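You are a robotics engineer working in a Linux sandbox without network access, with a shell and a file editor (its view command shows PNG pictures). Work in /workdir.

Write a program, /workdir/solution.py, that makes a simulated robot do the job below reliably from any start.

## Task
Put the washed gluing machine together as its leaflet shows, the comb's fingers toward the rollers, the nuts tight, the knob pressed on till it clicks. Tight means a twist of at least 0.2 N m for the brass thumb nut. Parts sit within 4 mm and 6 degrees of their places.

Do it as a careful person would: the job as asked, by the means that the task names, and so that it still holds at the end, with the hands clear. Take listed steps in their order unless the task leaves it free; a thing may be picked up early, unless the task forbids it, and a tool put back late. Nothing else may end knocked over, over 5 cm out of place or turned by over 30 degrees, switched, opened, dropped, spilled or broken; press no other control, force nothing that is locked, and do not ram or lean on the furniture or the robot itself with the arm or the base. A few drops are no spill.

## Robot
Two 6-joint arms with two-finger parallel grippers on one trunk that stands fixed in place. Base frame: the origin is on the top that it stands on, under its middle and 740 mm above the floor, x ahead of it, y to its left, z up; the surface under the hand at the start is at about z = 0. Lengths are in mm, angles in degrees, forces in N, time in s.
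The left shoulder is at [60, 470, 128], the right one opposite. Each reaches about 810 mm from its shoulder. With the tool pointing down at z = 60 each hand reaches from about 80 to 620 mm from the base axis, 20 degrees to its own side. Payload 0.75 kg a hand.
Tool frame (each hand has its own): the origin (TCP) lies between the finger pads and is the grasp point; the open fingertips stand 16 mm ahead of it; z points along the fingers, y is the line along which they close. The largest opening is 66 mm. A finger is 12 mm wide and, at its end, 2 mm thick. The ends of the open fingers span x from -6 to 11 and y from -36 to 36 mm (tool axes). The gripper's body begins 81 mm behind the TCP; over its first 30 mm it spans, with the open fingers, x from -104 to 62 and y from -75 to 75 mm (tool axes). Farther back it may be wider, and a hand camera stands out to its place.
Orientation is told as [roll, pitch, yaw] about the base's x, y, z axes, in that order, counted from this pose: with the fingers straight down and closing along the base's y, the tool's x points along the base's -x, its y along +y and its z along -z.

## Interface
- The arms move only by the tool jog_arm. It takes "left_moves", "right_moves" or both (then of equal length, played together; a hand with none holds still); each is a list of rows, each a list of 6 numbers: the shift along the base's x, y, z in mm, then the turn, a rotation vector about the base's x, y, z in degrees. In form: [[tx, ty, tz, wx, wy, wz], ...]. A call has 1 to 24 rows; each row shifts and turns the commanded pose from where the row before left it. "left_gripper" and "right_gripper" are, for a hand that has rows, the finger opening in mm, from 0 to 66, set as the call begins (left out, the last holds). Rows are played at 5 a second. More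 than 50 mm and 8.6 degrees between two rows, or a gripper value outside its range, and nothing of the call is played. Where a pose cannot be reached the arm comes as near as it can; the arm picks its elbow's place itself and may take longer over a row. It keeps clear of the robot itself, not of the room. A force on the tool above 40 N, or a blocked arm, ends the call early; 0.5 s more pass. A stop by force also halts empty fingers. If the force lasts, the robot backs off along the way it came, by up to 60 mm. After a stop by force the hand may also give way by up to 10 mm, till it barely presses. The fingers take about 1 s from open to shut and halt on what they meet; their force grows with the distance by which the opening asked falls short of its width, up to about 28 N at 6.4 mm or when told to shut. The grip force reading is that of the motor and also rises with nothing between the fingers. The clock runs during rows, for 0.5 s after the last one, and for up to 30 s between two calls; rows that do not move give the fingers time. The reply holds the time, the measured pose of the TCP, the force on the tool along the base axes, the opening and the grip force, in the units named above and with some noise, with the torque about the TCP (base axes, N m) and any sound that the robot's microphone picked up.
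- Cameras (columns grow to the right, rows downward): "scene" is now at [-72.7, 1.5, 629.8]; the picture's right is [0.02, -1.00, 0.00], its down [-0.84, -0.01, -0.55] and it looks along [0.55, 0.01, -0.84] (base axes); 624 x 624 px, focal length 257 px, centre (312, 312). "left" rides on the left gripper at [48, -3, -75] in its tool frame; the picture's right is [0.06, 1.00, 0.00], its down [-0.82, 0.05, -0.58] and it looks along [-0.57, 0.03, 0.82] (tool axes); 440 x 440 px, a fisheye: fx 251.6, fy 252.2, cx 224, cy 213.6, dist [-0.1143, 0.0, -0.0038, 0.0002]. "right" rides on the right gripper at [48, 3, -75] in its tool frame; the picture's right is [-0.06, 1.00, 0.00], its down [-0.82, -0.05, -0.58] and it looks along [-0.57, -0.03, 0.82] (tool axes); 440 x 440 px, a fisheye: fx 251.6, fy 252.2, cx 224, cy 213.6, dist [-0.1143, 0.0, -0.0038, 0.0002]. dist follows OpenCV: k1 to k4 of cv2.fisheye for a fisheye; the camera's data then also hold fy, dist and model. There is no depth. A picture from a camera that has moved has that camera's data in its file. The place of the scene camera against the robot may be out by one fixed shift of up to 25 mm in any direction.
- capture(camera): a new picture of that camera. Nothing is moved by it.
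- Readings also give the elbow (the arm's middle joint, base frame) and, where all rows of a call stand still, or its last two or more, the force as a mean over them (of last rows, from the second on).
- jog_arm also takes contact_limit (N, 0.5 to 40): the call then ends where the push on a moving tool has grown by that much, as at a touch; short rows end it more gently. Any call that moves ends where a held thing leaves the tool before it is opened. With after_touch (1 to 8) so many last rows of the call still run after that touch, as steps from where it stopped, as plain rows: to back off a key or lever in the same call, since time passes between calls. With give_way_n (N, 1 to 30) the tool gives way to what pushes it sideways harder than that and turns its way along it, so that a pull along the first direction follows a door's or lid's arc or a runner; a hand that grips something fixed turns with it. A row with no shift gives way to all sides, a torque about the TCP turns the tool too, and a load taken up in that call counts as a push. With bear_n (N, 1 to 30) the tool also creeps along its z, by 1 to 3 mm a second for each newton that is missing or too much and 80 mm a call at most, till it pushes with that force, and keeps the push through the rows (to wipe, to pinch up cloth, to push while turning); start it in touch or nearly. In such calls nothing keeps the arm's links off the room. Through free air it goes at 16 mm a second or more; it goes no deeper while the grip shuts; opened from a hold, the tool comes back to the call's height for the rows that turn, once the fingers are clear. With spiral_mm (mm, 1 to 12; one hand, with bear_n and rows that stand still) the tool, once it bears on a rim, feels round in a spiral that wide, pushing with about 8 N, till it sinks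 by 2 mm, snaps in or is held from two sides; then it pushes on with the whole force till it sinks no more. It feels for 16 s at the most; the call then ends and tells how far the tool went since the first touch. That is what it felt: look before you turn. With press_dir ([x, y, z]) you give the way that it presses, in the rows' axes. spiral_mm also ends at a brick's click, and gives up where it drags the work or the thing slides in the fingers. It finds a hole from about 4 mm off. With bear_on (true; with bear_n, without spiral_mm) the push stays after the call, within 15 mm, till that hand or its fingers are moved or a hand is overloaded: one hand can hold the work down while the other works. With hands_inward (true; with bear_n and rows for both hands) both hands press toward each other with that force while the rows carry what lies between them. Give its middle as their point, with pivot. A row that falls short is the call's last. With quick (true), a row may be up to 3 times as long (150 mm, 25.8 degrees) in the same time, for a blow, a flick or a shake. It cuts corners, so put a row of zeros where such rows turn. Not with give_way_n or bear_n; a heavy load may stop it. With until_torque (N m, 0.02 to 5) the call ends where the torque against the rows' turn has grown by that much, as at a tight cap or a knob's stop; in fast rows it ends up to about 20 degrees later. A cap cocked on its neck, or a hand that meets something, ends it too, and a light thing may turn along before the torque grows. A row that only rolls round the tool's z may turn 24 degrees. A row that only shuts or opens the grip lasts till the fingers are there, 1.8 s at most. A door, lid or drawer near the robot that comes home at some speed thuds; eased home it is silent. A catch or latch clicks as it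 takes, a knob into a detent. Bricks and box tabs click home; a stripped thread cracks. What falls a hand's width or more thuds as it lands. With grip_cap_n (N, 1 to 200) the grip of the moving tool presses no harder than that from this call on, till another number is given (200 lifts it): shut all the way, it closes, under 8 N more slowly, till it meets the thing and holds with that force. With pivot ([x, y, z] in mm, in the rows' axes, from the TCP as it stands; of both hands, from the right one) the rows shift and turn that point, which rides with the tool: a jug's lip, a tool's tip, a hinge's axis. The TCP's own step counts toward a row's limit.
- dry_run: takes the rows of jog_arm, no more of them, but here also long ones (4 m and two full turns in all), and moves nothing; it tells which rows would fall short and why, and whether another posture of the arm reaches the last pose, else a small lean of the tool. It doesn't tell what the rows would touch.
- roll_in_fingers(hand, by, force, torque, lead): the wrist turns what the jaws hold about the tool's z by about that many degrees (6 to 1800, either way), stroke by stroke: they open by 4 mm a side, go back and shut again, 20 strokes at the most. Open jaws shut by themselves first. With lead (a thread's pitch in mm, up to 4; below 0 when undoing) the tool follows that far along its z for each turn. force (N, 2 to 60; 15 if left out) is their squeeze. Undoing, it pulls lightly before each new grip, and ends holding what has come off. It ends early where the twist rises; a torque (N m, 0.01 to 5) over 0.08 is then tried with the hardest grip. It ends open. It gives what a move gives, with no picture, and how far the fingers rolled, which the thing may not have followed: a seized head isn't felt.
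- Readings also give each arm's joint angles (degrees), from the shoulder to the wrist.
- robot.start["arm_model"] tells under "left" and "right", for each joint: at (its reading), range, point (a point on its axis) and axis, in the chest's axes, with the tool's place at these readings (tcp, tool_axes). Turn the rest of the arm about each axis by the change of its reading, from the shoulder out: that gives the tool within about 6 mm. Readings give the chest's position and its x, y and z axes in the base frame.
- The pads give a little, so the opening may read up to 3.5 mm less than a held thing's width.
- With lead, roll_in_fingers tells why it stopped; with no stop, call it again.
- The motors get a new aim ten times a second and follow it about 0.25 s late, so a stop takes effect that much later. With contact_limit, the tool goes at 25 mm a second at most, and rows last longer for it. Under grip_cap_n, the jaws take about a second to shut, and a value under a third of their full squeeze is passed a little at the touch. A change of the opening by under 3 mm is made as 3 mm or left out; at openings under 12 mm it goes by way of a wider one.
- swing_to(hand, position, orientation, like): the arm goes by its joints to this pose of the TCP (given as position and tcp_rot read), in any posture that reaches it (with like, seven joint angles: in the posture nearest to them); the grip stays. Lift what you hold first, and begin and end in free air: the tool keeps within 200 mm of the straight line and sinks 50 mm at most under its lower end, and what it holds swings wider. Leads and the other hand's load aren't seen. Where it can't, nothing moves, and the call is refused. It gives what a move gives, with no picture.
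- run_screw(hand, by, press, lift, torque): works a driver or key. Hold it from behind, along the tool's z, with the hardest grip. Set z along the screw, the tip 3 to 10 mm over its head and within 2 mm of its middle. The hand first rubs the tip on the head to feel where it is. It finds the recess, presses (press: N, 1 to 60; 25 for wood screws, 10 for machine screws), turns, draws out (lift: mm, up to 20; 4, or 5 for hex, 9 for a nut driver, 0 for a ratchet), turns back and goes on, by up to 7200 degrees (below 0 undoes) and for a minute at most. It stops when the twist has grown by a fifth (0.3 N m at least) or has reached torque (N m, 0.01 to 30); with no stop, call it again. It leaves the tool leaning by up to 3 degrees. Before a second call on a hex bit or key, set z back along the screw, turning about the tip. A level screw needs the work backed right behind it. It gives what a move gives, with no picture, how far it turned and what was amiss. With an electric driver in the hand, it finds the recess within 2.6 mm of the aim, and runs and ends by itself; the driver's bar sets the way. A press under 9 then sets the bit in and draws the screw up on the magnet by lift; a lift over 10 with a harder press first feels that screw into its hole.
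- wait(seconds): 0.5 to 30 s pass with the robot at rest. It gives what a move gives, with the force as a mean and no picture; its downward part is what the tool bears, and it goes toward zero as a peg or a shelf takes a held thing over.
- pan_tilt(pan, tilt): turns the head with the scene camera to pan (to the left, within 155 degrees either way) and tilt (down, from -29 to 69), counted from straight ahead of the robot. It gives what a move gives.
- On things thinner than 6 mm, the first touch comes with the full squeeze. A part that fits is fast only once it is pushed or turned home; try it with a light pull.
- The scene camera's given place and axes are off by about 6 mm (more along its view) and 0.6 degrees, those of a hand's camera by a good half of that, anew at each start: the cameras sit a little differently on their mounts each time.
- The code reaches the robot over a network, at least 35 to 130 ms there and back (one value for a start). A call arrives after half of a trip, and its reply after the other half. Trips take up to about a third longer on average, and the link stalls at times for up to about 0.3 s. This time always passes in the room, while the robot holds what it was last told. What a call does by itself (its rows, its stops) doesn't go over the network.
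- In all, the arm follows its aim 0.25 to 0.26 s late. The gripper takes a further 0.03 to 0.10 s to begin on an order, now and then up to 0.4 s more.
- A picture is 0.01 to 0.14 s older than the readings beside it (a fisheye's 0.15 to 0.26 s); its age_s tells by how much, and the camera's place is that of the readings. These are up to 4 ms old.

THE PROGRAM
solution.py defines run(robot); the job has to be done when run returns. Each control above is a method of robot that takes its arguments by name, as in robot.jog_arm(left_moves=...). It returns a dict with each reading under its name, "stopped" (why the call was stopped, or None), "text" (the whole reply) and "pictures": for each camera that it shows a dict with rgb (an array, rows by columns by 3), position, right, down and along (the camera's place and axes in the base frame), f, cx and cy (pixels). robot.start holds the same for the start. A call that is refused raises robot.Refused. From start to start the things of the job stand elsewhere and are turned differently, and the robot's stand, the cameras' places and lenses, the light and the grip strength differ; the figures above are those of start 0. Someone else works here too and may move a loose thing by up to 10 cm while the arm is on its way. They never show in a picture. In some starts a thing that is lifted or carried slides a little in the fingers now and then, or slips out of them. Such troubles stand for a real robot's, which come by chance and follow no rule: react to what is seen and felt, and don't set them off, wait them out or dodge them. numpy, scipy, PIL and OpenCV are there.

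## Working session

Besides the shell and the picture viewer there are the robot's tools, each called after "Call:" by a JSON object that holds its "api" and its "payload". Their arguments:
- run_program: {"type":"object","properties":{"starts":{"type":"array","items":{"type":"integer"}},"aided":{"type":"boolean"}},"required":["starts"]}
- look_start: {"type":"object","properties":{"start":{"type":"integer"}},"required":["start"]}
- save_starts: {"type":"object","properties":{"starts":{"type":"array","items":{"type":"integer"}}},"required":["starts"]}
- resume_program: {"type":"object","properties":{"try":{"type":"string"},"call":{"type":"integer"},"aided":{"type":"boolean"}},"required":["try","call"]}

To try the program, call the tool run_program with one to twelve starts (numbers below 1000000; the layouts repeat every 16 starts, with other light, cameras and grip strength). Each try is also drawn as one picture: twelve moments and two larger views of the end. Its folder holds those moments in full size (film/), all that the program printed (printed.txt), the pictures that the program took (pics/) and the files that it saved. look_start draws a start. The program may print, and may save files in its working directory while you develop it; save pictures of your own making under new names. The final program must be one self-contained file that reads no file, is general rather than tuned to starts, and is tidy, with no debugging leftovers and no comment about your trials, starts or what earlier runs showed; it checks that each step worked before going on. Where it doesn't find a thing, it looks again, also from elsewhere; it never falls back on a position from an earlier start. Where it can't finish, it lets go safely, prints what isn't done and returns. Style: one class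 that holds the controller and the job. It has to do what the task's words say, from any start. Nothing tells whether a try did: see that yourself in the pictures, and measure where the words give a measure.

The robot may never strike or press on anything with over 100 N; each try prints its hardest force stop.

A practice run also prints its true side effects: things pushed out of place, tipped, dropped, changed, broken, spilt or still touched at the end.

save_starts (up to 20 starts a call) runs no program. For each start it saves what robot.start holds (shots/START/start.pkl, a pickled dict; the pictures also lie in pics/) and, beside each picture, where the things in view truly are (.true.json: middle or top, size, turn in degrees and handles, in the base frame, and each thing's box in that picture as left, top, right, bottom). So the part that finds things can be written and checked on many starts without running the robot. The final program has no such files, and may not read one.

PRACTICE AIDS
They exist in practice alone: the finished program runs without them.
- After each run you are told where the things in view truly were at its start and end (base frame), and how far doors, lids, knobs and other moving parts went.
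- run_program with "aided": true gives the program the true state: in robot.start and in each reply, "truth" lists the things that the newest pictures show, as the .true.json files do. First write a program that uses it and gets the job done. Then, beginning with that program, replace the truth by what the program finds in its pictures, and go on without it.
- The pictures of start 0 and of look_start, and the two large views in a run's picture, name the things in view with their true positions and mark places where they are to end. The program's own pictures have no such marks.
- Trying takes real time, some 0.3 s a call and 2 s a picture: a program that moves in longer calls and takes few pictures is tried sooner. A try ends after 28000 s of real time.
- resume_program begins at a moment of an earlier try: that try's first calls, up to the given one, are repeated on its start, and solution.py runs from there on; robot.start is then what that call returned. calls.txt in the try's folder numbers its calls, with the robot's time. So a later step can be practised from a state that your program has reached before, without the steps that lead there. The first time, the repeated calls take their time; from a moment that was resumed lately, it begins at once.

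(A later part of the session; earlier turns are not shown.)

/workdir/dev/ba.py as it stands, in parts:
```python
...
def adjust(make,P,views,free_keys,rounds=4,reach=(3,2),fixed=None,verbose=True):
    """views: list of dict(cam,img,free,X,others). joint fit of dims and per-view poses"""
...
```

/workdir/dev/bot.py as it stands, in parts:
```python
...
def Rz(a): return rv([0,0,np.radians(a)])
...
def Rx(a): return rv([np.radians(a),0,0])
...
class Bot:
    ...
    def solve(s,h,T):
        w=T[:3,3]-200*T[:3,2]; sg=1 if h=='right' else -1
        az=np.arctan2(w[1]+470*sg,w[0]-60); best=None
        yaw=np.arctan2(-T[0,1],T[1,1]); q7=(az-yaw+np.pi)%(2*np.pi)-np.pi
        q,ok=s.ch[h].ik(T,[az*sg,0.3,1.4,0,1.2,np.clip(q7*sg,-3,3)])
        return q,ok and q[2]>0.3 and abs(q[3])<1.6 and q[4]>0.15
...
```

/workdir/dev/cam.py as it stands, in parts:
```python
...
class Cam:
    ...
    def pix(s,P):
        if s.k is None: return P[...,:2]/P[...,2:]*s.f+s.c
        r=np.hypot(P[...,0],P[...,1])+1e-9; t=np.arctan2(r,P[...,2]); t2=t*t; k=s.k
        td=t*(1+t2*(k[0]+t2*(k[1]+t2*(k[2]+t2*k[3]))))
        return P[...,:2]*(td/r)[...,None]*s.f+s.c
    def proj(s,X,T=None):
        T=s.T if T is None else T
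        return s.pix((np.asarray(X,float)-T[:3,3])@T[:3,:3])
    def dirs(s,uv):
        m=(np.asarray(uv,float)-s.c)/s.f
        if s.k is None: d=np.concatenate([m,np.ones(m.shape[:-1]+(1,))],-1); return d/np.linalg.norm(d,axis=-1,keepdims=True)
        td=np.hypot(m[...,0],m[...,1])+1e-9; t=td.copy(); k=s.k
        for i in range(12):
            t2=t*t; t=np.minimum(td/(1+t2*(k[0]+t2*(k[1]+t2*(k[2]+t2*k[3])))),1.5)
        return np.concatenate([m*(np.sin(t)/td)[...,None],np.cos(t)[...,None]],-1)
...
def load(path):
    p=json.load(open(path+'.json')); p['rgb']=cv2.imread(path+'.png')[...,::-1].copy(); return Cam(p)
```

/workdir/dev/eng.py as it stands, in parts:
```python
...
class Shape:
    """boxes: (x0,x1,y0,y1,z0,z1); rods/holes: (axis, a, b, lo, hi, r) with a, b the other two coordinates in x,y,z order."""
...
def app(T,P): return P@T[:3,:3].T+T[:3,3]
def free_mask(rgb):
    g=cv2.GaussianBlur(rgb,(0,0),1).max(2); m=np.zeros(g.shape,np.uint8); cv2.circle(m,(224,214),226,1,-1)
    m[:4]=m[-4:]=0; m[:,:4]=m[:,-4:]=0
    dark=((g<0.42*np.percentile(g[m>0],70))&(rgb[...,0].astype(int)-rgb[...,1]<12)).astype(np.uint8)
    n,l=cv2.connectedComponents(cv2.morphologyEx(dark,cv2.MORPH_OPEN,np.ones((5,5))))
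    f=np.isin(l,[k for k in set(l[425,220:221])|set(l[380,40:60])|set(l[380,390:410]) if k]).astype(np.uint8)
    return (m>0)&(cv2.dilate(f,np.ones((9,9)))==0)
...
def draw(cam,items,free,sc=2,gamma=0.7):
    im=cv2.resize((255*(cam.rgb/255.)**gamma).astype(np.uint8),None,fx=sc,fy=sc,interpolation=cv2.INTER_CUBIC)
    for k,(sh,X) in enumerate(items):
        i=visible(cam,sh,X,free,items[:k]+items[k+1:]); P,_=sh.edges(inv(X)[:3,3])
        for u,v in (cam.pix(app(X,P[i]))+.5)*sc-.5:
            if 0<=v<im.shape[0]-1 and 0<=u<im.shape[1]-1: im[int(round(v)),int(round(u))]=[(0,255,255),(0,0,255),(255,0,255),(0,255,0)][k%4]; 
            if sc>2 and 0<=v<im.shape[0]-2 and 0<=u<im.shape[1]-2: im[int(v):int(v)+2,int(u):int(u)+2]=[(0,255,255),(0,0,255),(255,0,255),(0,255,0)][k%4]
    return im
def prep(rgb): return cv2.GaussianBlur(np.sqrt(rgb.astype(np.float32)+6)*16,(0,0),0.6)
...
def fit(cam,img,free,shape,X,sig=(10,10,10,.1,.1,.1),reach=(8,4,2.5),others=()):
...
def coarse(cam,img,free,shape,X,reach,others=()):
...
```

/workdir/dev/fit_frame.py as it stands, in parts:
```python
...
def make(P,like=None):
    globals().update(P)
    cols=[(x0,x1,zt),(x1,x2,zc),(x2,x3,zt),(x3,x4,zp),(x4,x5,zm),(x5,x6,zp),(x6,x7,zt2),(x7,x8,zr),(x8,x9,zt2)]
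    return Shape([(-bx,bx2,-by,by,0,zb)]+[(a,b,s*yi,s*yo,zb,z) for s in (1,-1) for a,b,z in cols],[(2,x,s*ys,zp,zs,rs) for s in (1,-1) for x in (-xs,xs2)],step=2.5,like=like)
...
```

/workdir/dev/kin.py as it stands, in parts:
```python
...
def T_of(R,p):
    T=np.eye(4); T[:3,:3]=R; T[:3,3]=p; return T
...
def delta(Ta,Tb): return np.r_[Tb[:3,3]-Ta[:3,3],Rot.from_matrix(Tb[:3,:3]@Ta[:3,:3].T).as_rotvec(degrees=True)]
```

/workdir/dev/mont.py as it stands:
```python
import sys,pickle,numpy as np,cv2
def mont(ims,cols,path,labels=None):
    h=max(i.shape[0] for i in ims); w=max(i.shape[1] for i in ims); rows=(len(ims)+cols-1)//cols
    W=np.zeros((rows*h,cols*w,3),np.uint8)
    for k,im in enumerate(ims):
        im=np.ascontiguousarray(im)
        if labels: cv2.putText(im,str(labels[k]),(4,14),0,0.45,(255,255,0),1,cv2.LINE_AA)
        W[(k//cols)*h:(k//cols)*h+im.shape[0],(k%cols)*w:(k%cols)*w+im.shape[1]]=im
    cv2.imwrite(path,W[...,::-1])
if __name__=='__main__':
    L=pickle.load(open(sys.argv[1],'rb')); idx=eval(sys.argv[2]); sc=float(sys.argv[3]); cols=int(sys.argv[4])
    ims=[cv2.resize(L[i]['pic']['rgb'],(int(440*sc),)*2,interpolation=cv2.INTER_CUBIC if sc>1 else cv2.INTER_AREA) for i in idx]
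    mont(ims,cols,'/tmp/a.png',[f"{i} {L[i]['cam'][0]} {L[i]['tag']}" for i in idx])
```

View /tmp/a.png

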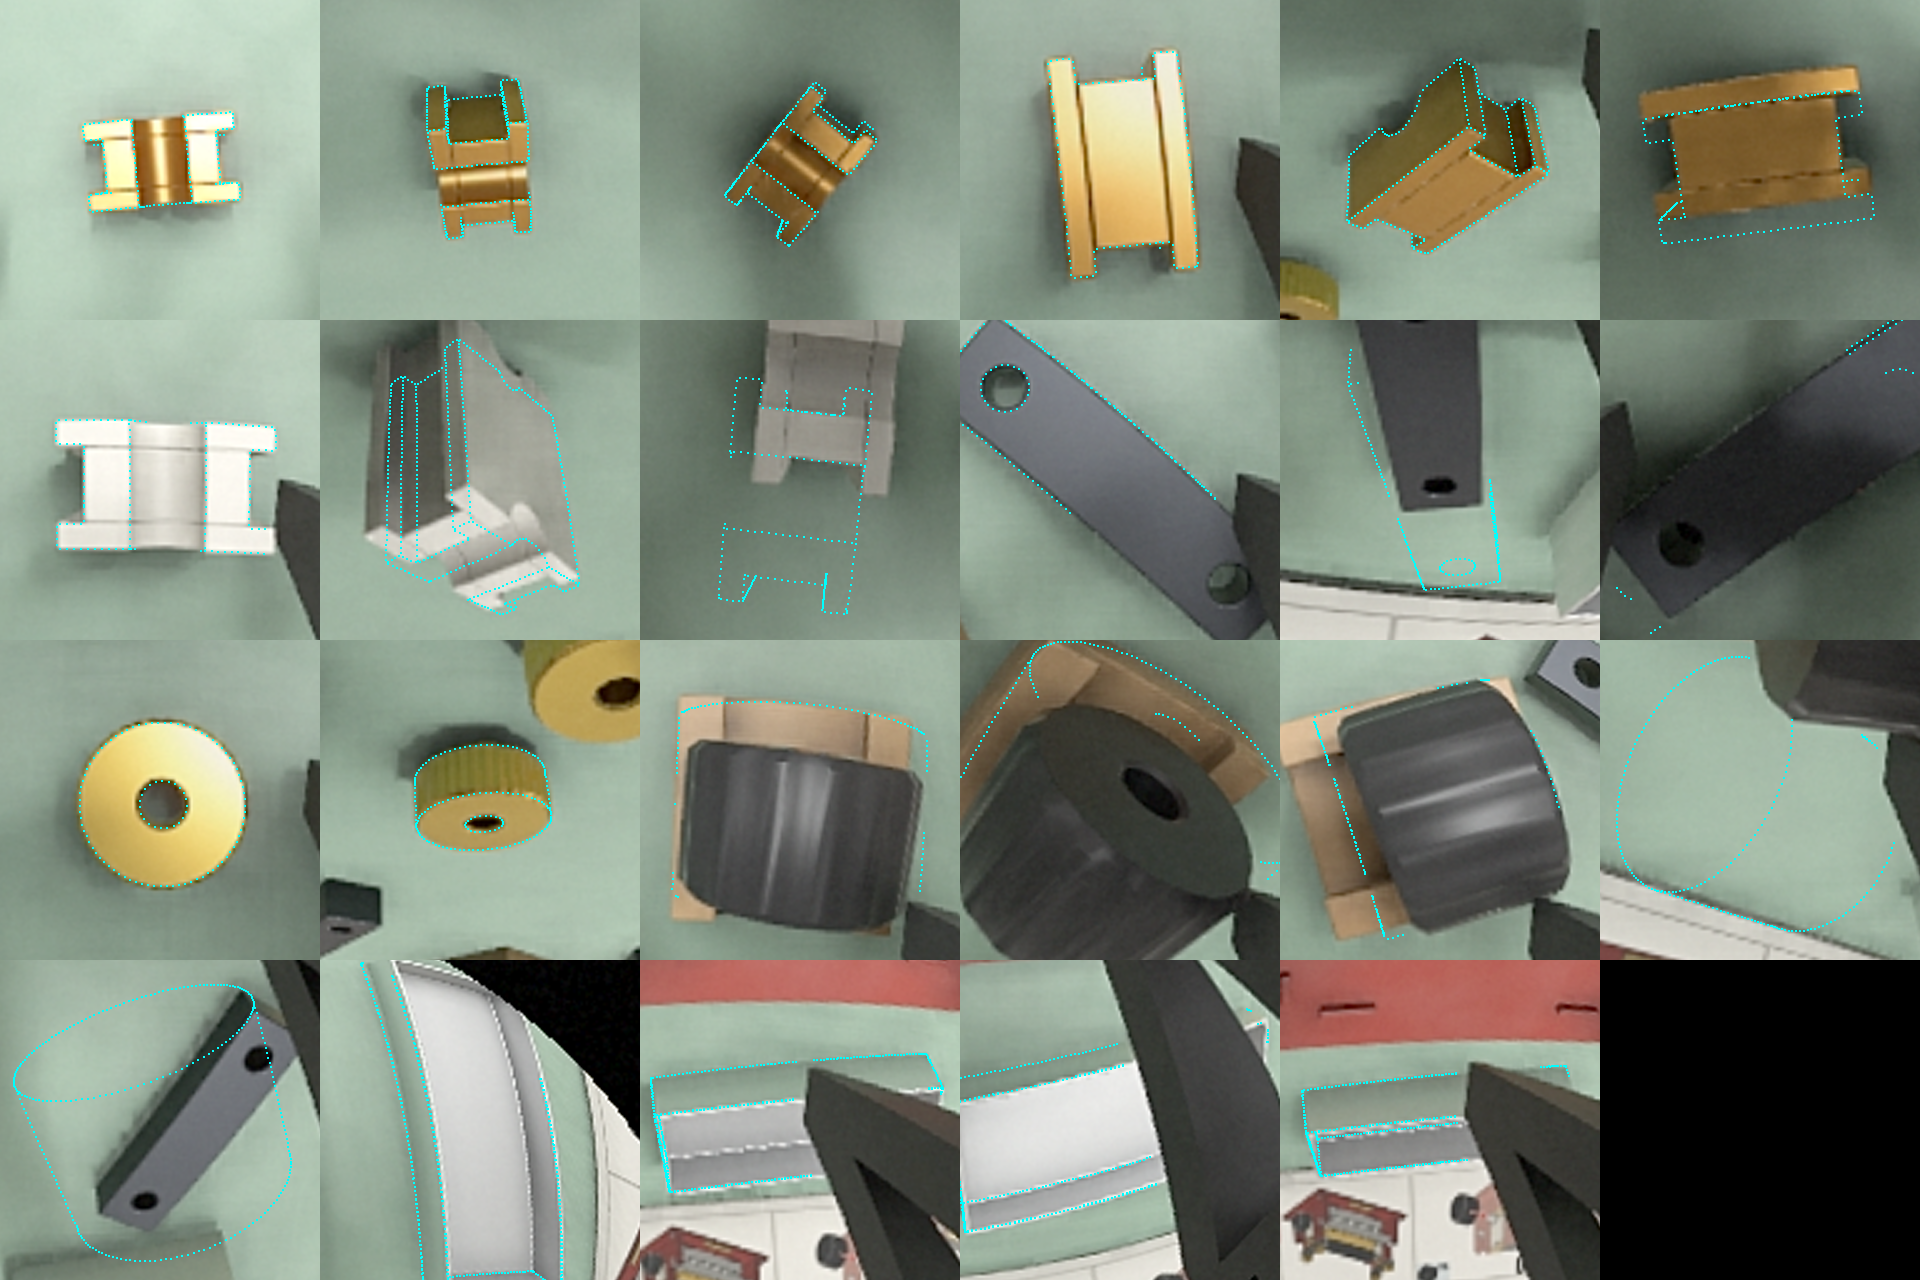

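```bash
cd /workdir/dev; cat > fit_parts2.py <<'EOF'
import pickle,sys
from ba import *
from bot import Rz,Rx
from mont import mont
np.set_printoptions(precision=2,suppress=True,linewidth=170,floatmode='fixed')
def pose(x,y,z,yaw,flip=0): return T_of(Rz(yaw)@Rx(flip),[x,y,z])
def run(name,make,P,keys,L,sets,sig,crop=None,reach=25,yaws=(0,-4,4),others=None,sc=2.5):
    V=[]; sh=make(P); ims=[]
    for idx,F in sets:
        for i in idx:
            c=Cam(L[i]['pic']); c.T=L[i].get('C',c.T); v=dict(cam=c,img=prep(c.rgb),free=free_mask(c.rgb),i=i,sig=sig); best=None
            if name=='knob': v['free']=np.ones((440,440),bool); v['free'][170:]=v['free'][170:]&(np.abs(np.arange(440)-228)<75)
            for dy in yaws:
              for dz in (-6,0,6):
                X=coarse(c,v['img'],v['free'],sh,inv(c.T)@T_of(np.eye(3),[0,0,dz])@F@T_of(Rz(dy),[0,0,0]),reach); X,s,n,_=fit(c,v['img'],v['free'],sh,X,v['sig'],reach=(8,6,4,2.5))
                if best is None or s>best[1]: best=X,s
            v['X']=best[0]; V.append(v)
    if keys: P=adjust(make,P,V,keys.split(),rounds=8,verbose=False)
    sh=make(P)
    for k,v in enumerate(V):
        print(name,v['i'],round(v.get('score',0),2),delta(np.eye(4),v['cam'].T@v['X']))
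        im=draw(v['cam'],[(sh,v['X'])],v['free'],sc)
        if crop:
            u=v['cam'].pix(app(v['X'],np.array(crop,float))); im=np.pad(im,((200,200),(200,200),(0,0))); x,y=(u*sc).astype(int).clip(0,int(440*sc)); im=im[y:y+400,x:x+400]
        else: im=im[int(60*sc):int(300*sc)]
        ims.append(im)
    return ims,P,V
def knob(P,like=None):
    globals().update(P); return Shape(rods=[(1,0,0,-W,W,R)],holes=[(1,0,0,0,W,r)],step=1,like=like)
def cradle(P,like=None):
    globals().update(P); return Shape([(-A,A,-W,W,0,h),(-A,-a,-W,W,h,H),(a,A,-W,W,h,H)],step=1,like=like)
def roller(P,like=None):
    globals().update(P)
    return Shape(rods=[(1,0,0,-B,B2,R),(1,0,0,-E,E2,r),(1,0,0,-c2,-c1,rc),(1,0,0,c3,c4,rc)]+([(1,0,0,-d2,-d1,rc)] if 'd1' in P else []),step=1,like=like)
def comb(P,like=None):
    globals().update(P)
    return Shape([(-t,t,-E,E,-11,11)]+[(-w,w,s*c1,s*c2,-11,11) for s in (1,-1)]+[(t,fl,s*y-ft,s*y+ft,f0,f1) for s in (1,-1) for y in (ya,yb)],step=1,like=like)
if __name__=='__main__':
    L4=pickle.load(open('views4.pkl','rb')); L0=pickle.load(open('../runs/006_start0/log.pkl','rb')); a=sys.argv[1]
    if a=='knob':
        A=np.zeros((3,3));b=np.zeros(3)
        for i,X,Y in ((46,148,157),(49,185,200),(50,132,172),(53,100,248),(47,158,145),(51,143,175)):
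            c=Cam(L4[i]['pic']); C=L4[i]['C']; d=C[:3,:3]@c.dirs([370-X/1.4,240-Y/1.4]); M=np.eye(3)-np.outer(d,d); A+=M; b+=M@C[:3,3]
        p=np.linalg.solve(A,b); print(p)
        ims,_,_=run('knob',knob,dict(W=16,R=22,r=5),'W r',L4,[([46,47,48,49,50,51,52,53],pose(*p,-10))],(3,3,3,.01,.01,.1),(0,0,0),12,(0,-10,10)); mont(ims,4,'/tmp/a.png')
    if a=='comb':
        F=T_of(Rz(23)@rv([0,-np.pi/2,0])@Rz(3),[468,248,12])
        ims,_,_=run('comb',comb,dict(t=2.5,E=111,w=6,c1=91,c2=94,fl=25,ft=1,f0=-4,f1=3,ya=28,yb=52),'t w c1 c2 fl ft f0 f1 ya yb',L0,[([4,5,7,8,9,10,11,14],F)],(4,4,4,.05,.05,.05),None,sc=2); mont(ims,2,'/tmp/a.png')
    if a=='rollers':
        ims=[]
        for n,P,F,idx,cr in (('steel',dict(B=70,B2=70,R=15,E=112,E2=112,r=4,c1=90,c2=94,c3=90,c4=94,rc=7),pose(360,293,27,3),[1,18,19,22,23,3],(0,-95,0)),
                        ('rubber',dict(B=70,B2=70,R=16,E=112,E2=112,r=5,c1=86,c2=90,c3=86,c4=90,rc=7.5),pose(300,289,28,3),[0,1,19,22,23,26,3],(0,-95,0)),
                        ('brass',dict(B=70,B2=70,R=26,E=128,E2=112,r=5,c1=86,c2=90,c3=86,c4=90,rc=7.5,d1=111,d2=114),pose(231,285,38,3),[0,26,27,32,33,30],(0,-95,0))):
            im,_,_=run(n,roller,P,' '.join(k for k in P if k not in('E','E2')),L0,[(idx,F)],(4,4,4,.03,.001,.05),cr,yaws=(0,),sc=3); ims+=im[:3]
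        mont(ims,5,'/tmp/a.png')
EOF
python3 fit_parts2.py knob; cp /tmp/a.png /tmp/k.png; python3 fit_parts2.py rollers; cp /tmp/a.png /tmp/r.png;  python3 fit_parts2.py comb; python3 -c "
import cv2,numpy as np
a=cv2.imread('/tmp/k.png')[:400];b=cv2.imread('/tmp/r.png'); a=np.pad(a,((0,0),(0,400),(0,0))); cv2.imwrite('/tmp/b.png',np.vstack([a,b]))
cv2.imwrite('/tmp/a.png',cv2.imread('/tmp/a.png')[:1440])"
```

```text
[ 448.76 -243.46   35.96]
{'W': (16.63, 0.06), 'r': (5.31, 0.23)}
knob 46 0.28 [ 451.61 -245.47   21.70   -1.13   -2.04   -8.13]
knob 47 0.18 [ 451.00 -239.93   47.36   -1.47   -1.33  -10.22]
knob 48 0.31 [ 448.96 -236.34   32.81   -1.39   -0.81    4.91]
knob 49 0.67 [ 448.75 -239.43   24.72   -0.12   -0.78   12.76]
knob 50 0.62 [ 449.02 -238.24   22.57   -0.31    0.16   13.31]
knob 51 0.4 [ 445.50 -241.74   31.43    0.97    0.35    0.64]
knob 52 0.29 [ 446.02 -237.05   37.84    0.21    2.22    0.87]
knob 53 0.12 [ 444.25 -242.94   42.52   -1.37    2.29  -25.16]
{'B': (70.17, 0.24), 'B2': (69.96, 0.29), 'R': (14.79, 0.04), 'r': (3.79, 0.05), 'c1': (90.24, 0.22), 'c2': (94.26, 0.23), 'c3': (90.27, 0.29), 'c4': (94.11, 0.29), 'rc': (7.26, 0.1)}
steel 1 0.78 [352.91 296.94  35.46  -0.19   1.96   2.03]
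steel 18 0.62 [357.85 298.80  35.51   1.32   1.18   2.03]
steel 19 0.74 [355.57 304.63  32.61   1.32   1.46   2.80]
steel 22 0.64 [353.37 291.77  33.47  -1.21   1.94   2.77]
steel 23 0.73 [351.68 299.47  24.52   2.58   1.28   4.31]
steel 3 0.59 [356.87 303.86  31.06  -0.08   0.78   2.08]
{'B': (69.51, 0.36), 'B2': (70.33, 0.26), 'R': (16.04, 0.05), 'r': (4.89, 0.04), 'c1': (85.51, 0.35), 'c2': (87.68, 0.38), 'c3': (86.59, 0.22), 'c4': (90.51, 0.21), 'rc': (8.2, 0.12)}
rubber 0 0.86 [292.41 293.18  35.87   0.48   1.96   2.16]
rubber 1 0.77 [292.92 294.14  39.50   0.06   2.36   2.16]
rubber 19 0.55 [294.75 290.24  38.04   4.19   0.37   4.96]
rubber 22 0.71 [292.70 290.33  38.73   1.11   1.77   1.94]
rubber 23 0.8 [292.96 295.39  25.31   2.68   5.47   4.01]
rubber 26 0.34 [306.30 288.14  33.41   5.75  -1.06   3.01]
rubber 3 0.83 [296.22 299.82  34.08   1.47   0.98   2.34]
{'B': (69.21, 0.19), 'B2': (70.63, 0.2), 'R': (26.05, 0.06), 'r': (4.88, 0.04), 'c1': (85.28, 0.19), 'c2': (89.94, 0.2), 'c3': (86.33, 0.21), 'c4': (90.09, 0.23), 'rc': (8.24, 0.11), 'd1': (111.81, 0.17), 'd2': (113.72, 0.17)}
brass 0 0.84 [223.04 290.56  48.79   0.67   1.94   2.03]
brass 26 0.69 [228.55 294.33  45.13   0.22   1.35   1.94]
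brass 27 0.76 [230.23 298.44  44.40   2.14   1.74   3.26]
brass 32 0.78 [223.56 285.84  48.86   0.67   2.50   2.27]
brass 33 0.8 [221.80 290.18  38.75   0.81   3.57   2.74]
brass 30 0.66 [231.01 290.22  42.65   2.22   0.03   2.19]
{'t': (2.55, 0.04), 'w': (4.3, 0.17), 'c1': (90.36, 0.11), 'c2': (93.96, 0.11), 'fl': (24.19, 0.19), 'ft': (1.01, 0.06), 'f0': (-4.2, 0.1), 'f1': (0.45, 0.11), 'ya': (26.96, 0.1), 'yb': (52.83, 0.11)}
comb 4 0.68 [469.47 234.03  16.04  20.21 -86.77  13.13]
comb 5 0.48 [469.37 231.06  16.13  12.30 -84.94  14.90]
comb 7 0.73 [465.15 258.42  17.91  20.56 -95.56  13.61]
comb 8 0.68 [461.05 248.75  19.23  17.01 -77.11  15.96]
comb 9 0.68 [462.89 256.71  10.98  22.02 -85.22  13.77]
comb 10 0.65 [460.36 253.37   9.26  19.22 -86.53  13.50]
comb 11 0.78 [462.35 253.04  18.73  20.70 -94.74  13.17]
comb 14 0.63 [472.41 237.58  15.59  21.46 -92.55  12.21]
```

View /tmp/b.png

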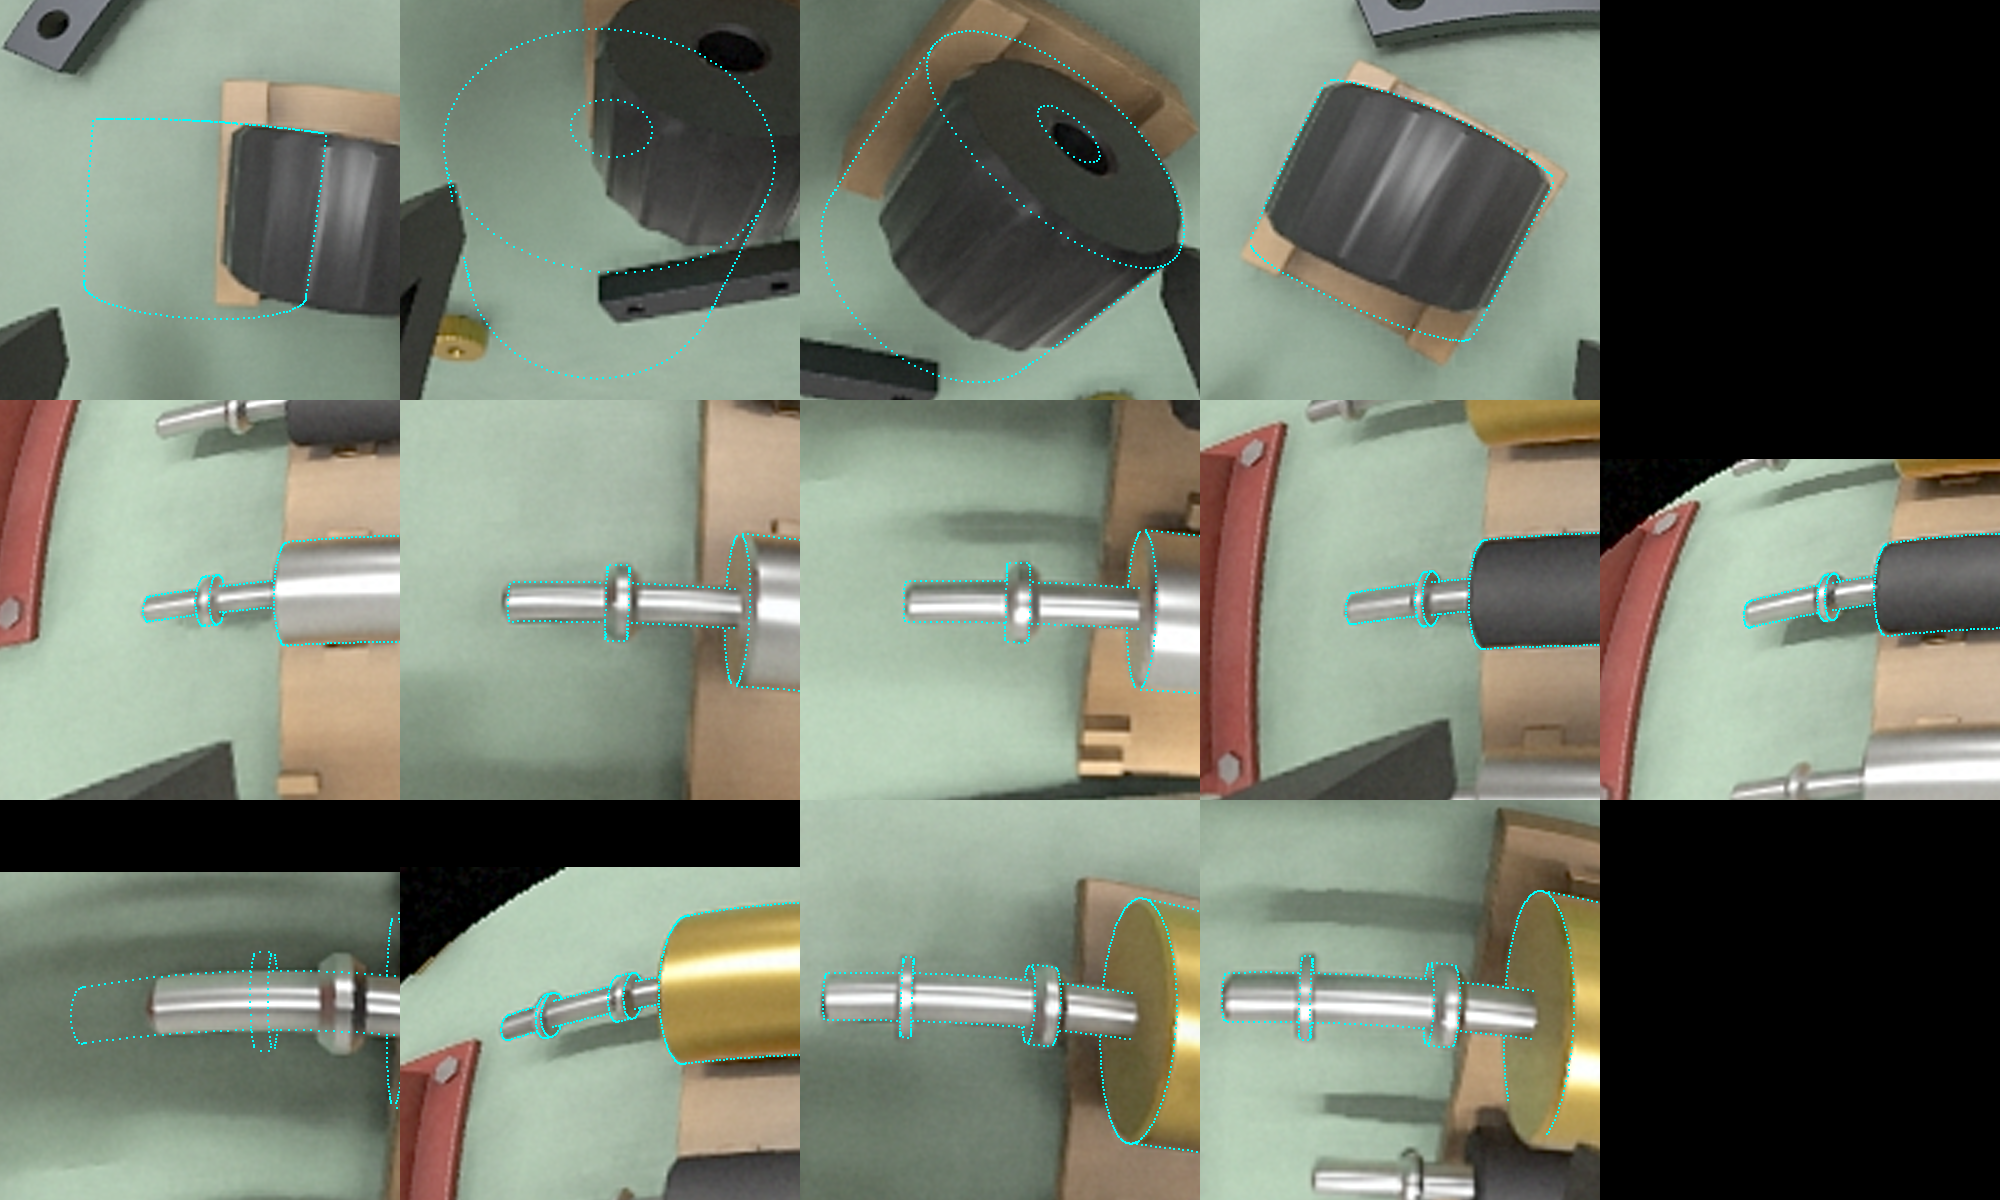

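View /tmp/a.png

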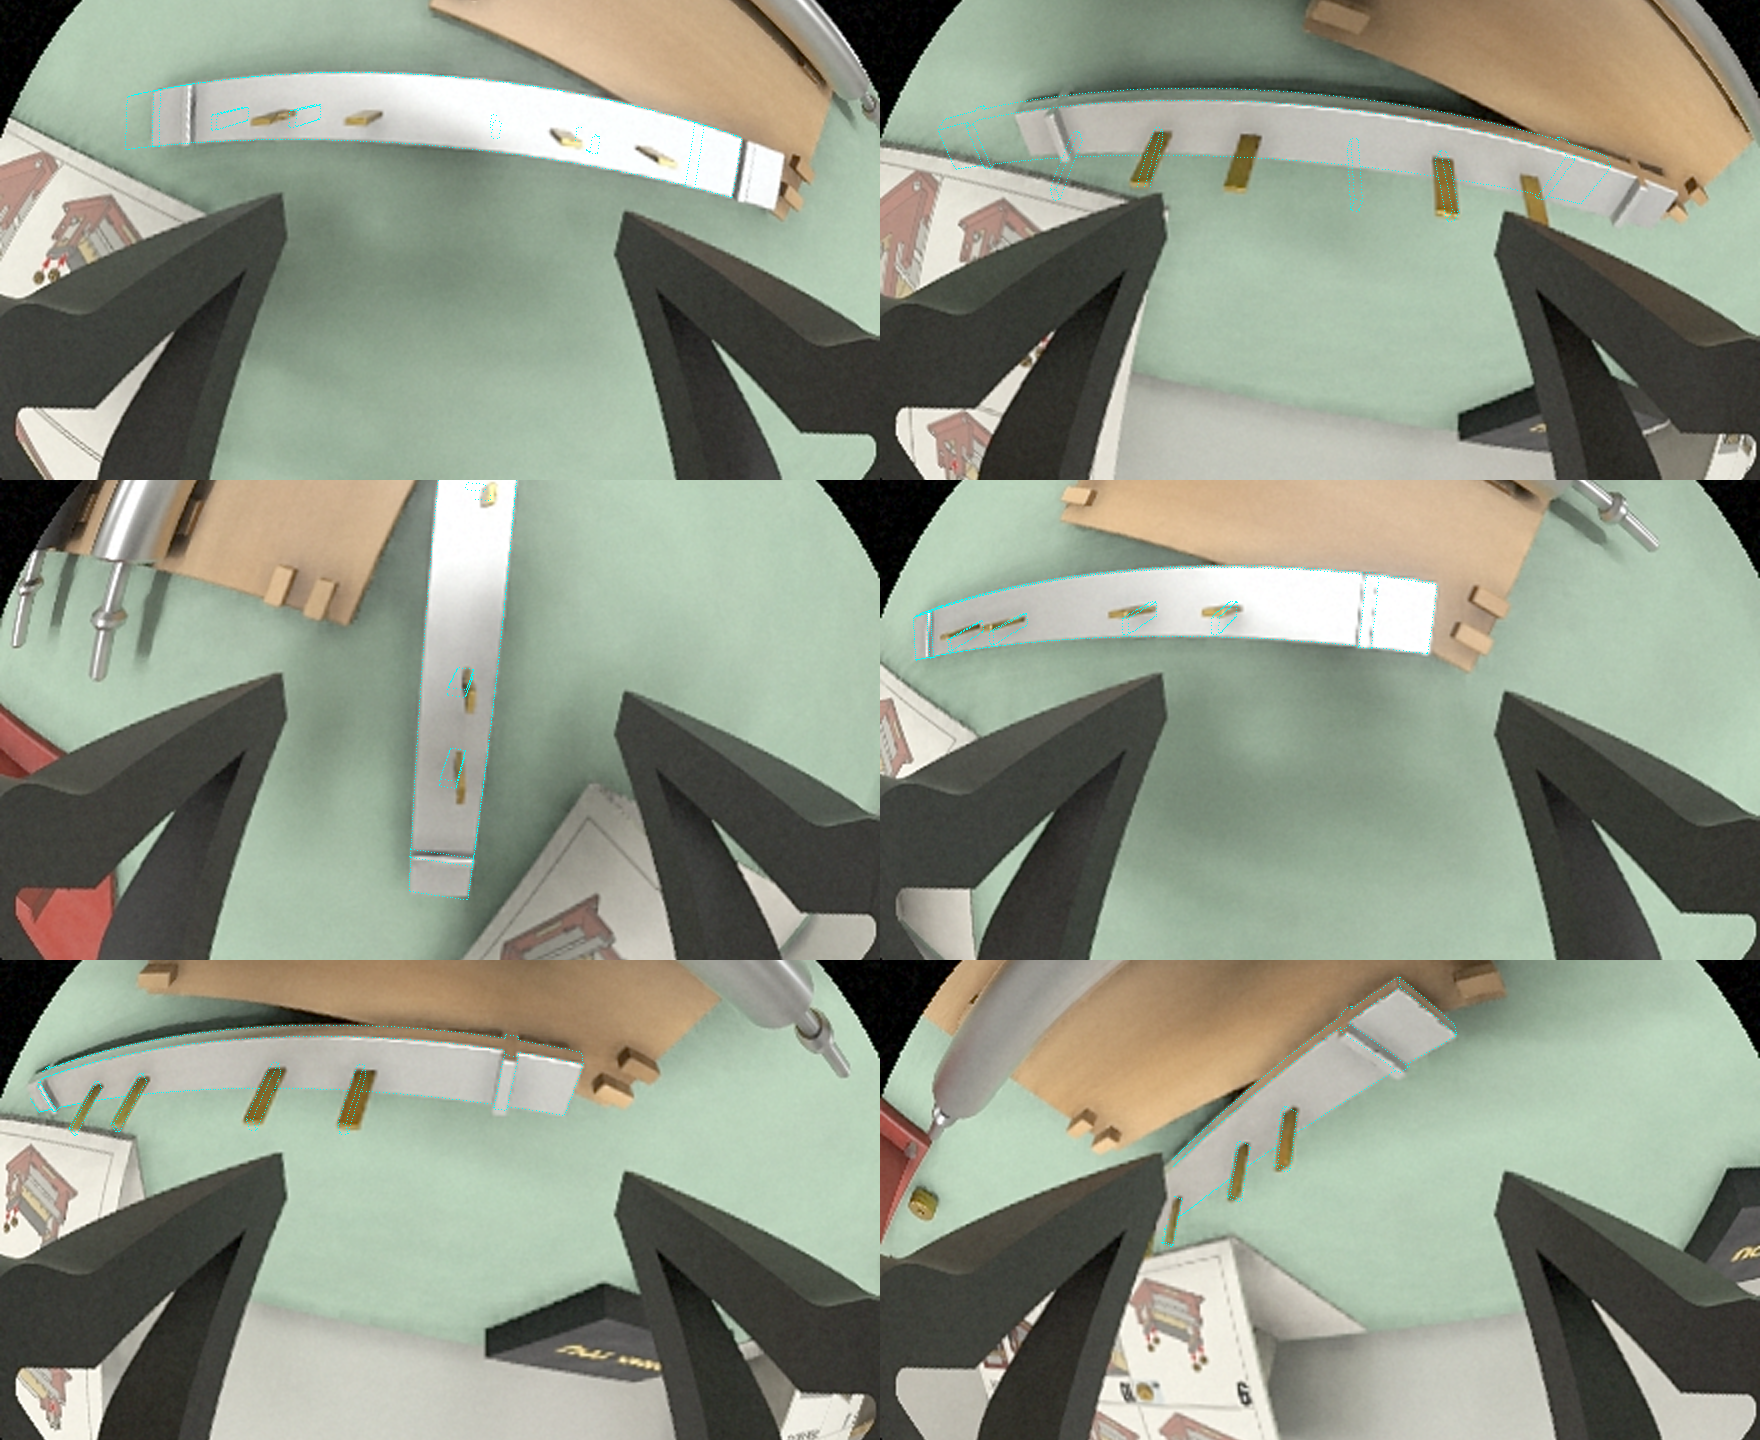

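```bash
cd /workdir/dev; cat > fit_parts3.py <<'EOF'
from fit_parts2 import *
from scipy.optimize import minimize
L4=pickle.load(open('views4.pkl','rb')); L0=pickle.load(open('../runs/006_start0/log.pkl','rb'))
V=[]
for i in range(46,56):
    c=Cam(L4[i]['pic']); c.T=L4[i]['C']; g=c.rgb.astype(int); V.append((c,(g.max(2)<110)&(g.max(2)-g.min(2)<14)))
t=np.linspace(0,2*np.pi,40); M=np.zeros((440,440),bool); M[10:165,100:380]=1; M[:230,155:305]=1; M[:10]=0
def cost(x):
    P=np.vstack([np.c_[x[4]*np.cos(t),t*0+s*x[5],x[4]*np.sin(t)] for s in(-1,-.5,0,.5,1)]); e=0
    for c,m in V:
        uv=c.proj(app(pose(*x[:4]),P)); im=np.zeros((440,440),np.uint8); cv2.fillConvexPoly(im,(cv2.convexHull(uv.astype(np.float32))*16).astype(np.int32),255,cv2.LINE_AA,4)
        e+=((im/255.*(1-2*m))*M).sum()
    return e
s=minimize(cost,[449,-240,28,10,19,14],method='Powell',options=dict(xtol=.02)); print(s.x)
ims,_,_=run('knob',knob,dict(W=s.x[5],R=s.x[4],r=5),'W r',L4,[([46,47,48,49,50,51,52,53],pose(*s.x[:4]))],(3,3,3,.01,.01,.1),(0,0,0),5,(0,)); ims=ims[:4]
im2,_,_=run('knob',cradle,dict(A=24,W=23,a=14,h=6,H=12),'A W a h H',L4,[([46,47,48,49,50,51,52,53],pose(448,-235,0,s.x[3]))],(3,3,.5,.01,.01,.1),(0,0,0),8,(0,))
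def comb(P,like=None):
    globals().update(P)
    return Shape([(-t,t,-E,E,-11,11)]+[(-w,w,s*c1,s*c2,-11,11) for s in (1,-1)]+[(t,fl,s*y-ft,s*y+ft,f0,f1) for s in (1,-1) for y in (ya,yb)],step=1,like=like)
F=T_of(Rz(23)@rv([0,-np.pi/2,0])@Rz(3),[464,252,15])
im3,_,_=run('comb',comb,dict(t=2.7,E=111,w=5.5,c1=90.4,c2=94,fl=25,ft=3,f0=-1,f1=1,ya=27,yb=53),'t w c1 c2 fl ft f0 f1 ya yb',L0,[([4,5,7,8,9,10,11,14,6,12,13,15],F)],(4,4,4,.05,.05,.05),(0,45,0),reach=20)
mont(ims+im2[1:4]+im3[:8],5,'/tmp/a.png')
EOF
python3 fit_parts3.py
```

```text
[ 460.68 -234.51   25.29   -1.86    6.67   14.67]
{'W': (14.71, 1.5), 'r': (8.58, 10.0)}
knob 46 0.34 [ 462.89 -236.45   21.30   -0.61   -1.11   -1.33]
knob 47 0.23 [ 460.37 -235.45   22.00   -0.87    0.30   -7.03]
knob 48 0.12 [ 461.05 -233.72   31.20    1.47    0.13    9.30]
knob 49 0.61 [ 459.91 -234.49   34.70   -0.34   -0.65   12.37]
knob 50 0.56 [ 459.50 -233.68   38.43    0.06    0.04   13.21]
knob 51 0.48 [ 461.85 -225.92   16.26    0.95   -0.10   10.72]
knob 52 0.15 [ 450.90 -228.20   15.26   -0.32    1.28    6.69]
knob 53 0.03 [ 462.50 -235.54   28.05   -0.48   -0.44   -5.41]
{'A': (22.8, 0.11), 'W': (23.12, 0.11), 'a': (13.86, 0.07), 'h': (8.17, 0.35), 'H': (13.28, 0.34)}
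knob 46 0.22 [ 450.98 -241.83    6.57   -0.27    0.99   -8.74]
knob 47 0.18 [ 443.80 -238.06    0.24   -6.01    0.18   -3.39]
knob 48 0.42 [ 453.16 -236.07    4.52   -0.76    0.24    4.25]
knob 49 0.42 [ 449.07 -240.69    8.90   -2.36   -3.00    8.19]
knob 50 0.31 [ 450.43 -234.52    5.02    1.63   -0.77    2.61]
knob 51 0.26 [ 444.95 -240.66   -9.87   -1.98    0.84   -1.26]
knob 52 0.11 [ 439.99 -235.08  -10.68   -2.08    1.55   -1.48]
knob 53 0.1 [ 449.99 -235.15    1.29    1.52   -0.12   -1.25]
{'t': (2.65, 0.03), 'w': (6.32, 0.1), 'c1': (90.18, 0.08), 'c2': (93.31, 0.08), 'fl': (23.97, 0.11), 'ft': (2.81, 0.04), 'f0': (-2.88, 0.06), 'f1': (-1.1, 0.05), 'ya': (26.93, 0.06), 'yb': (53.86, 0.08)}
comb 4 0.65 [468.34 236.83  17.07  19.45 -87.28  13.85]
comb 5 0.81 [462.62 256.00  14.67  22.40 -85.68  13.38]
comb 7 0.83 [465.68 256.42  17.47  20.03 -85.77  13.88]
comb 8 0.81 [461.25 248.29  20.45  19.11 -85.95  14.23]
comb 9 0.79 [463.60 257.28  10.01  22.42 -85.91  13.63]
comb 10 0.71 [459.57 253.85  10.40  19.97 -85.29  13.50]
comb 11 0.84 [462.11 252.62  20.57  18.60 -86.02  14.86]
comb 14 0.73 [467.13 250.92  17.04  21.57 -92.42  12.11]
comb 6 0.75 [464.09 256.22  13.22  21.09 -86.56  11.99]
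comb 12 0.81 [464.14 255.34  17.83  20.04 -86.00  13.96]
comb 13 0.74 [463.68 250.85  15.73  19.00 -87.50  13.84]
comb 15 0.83 [463.71 255.69  19.06  22.85 -85.72  13.18]
```

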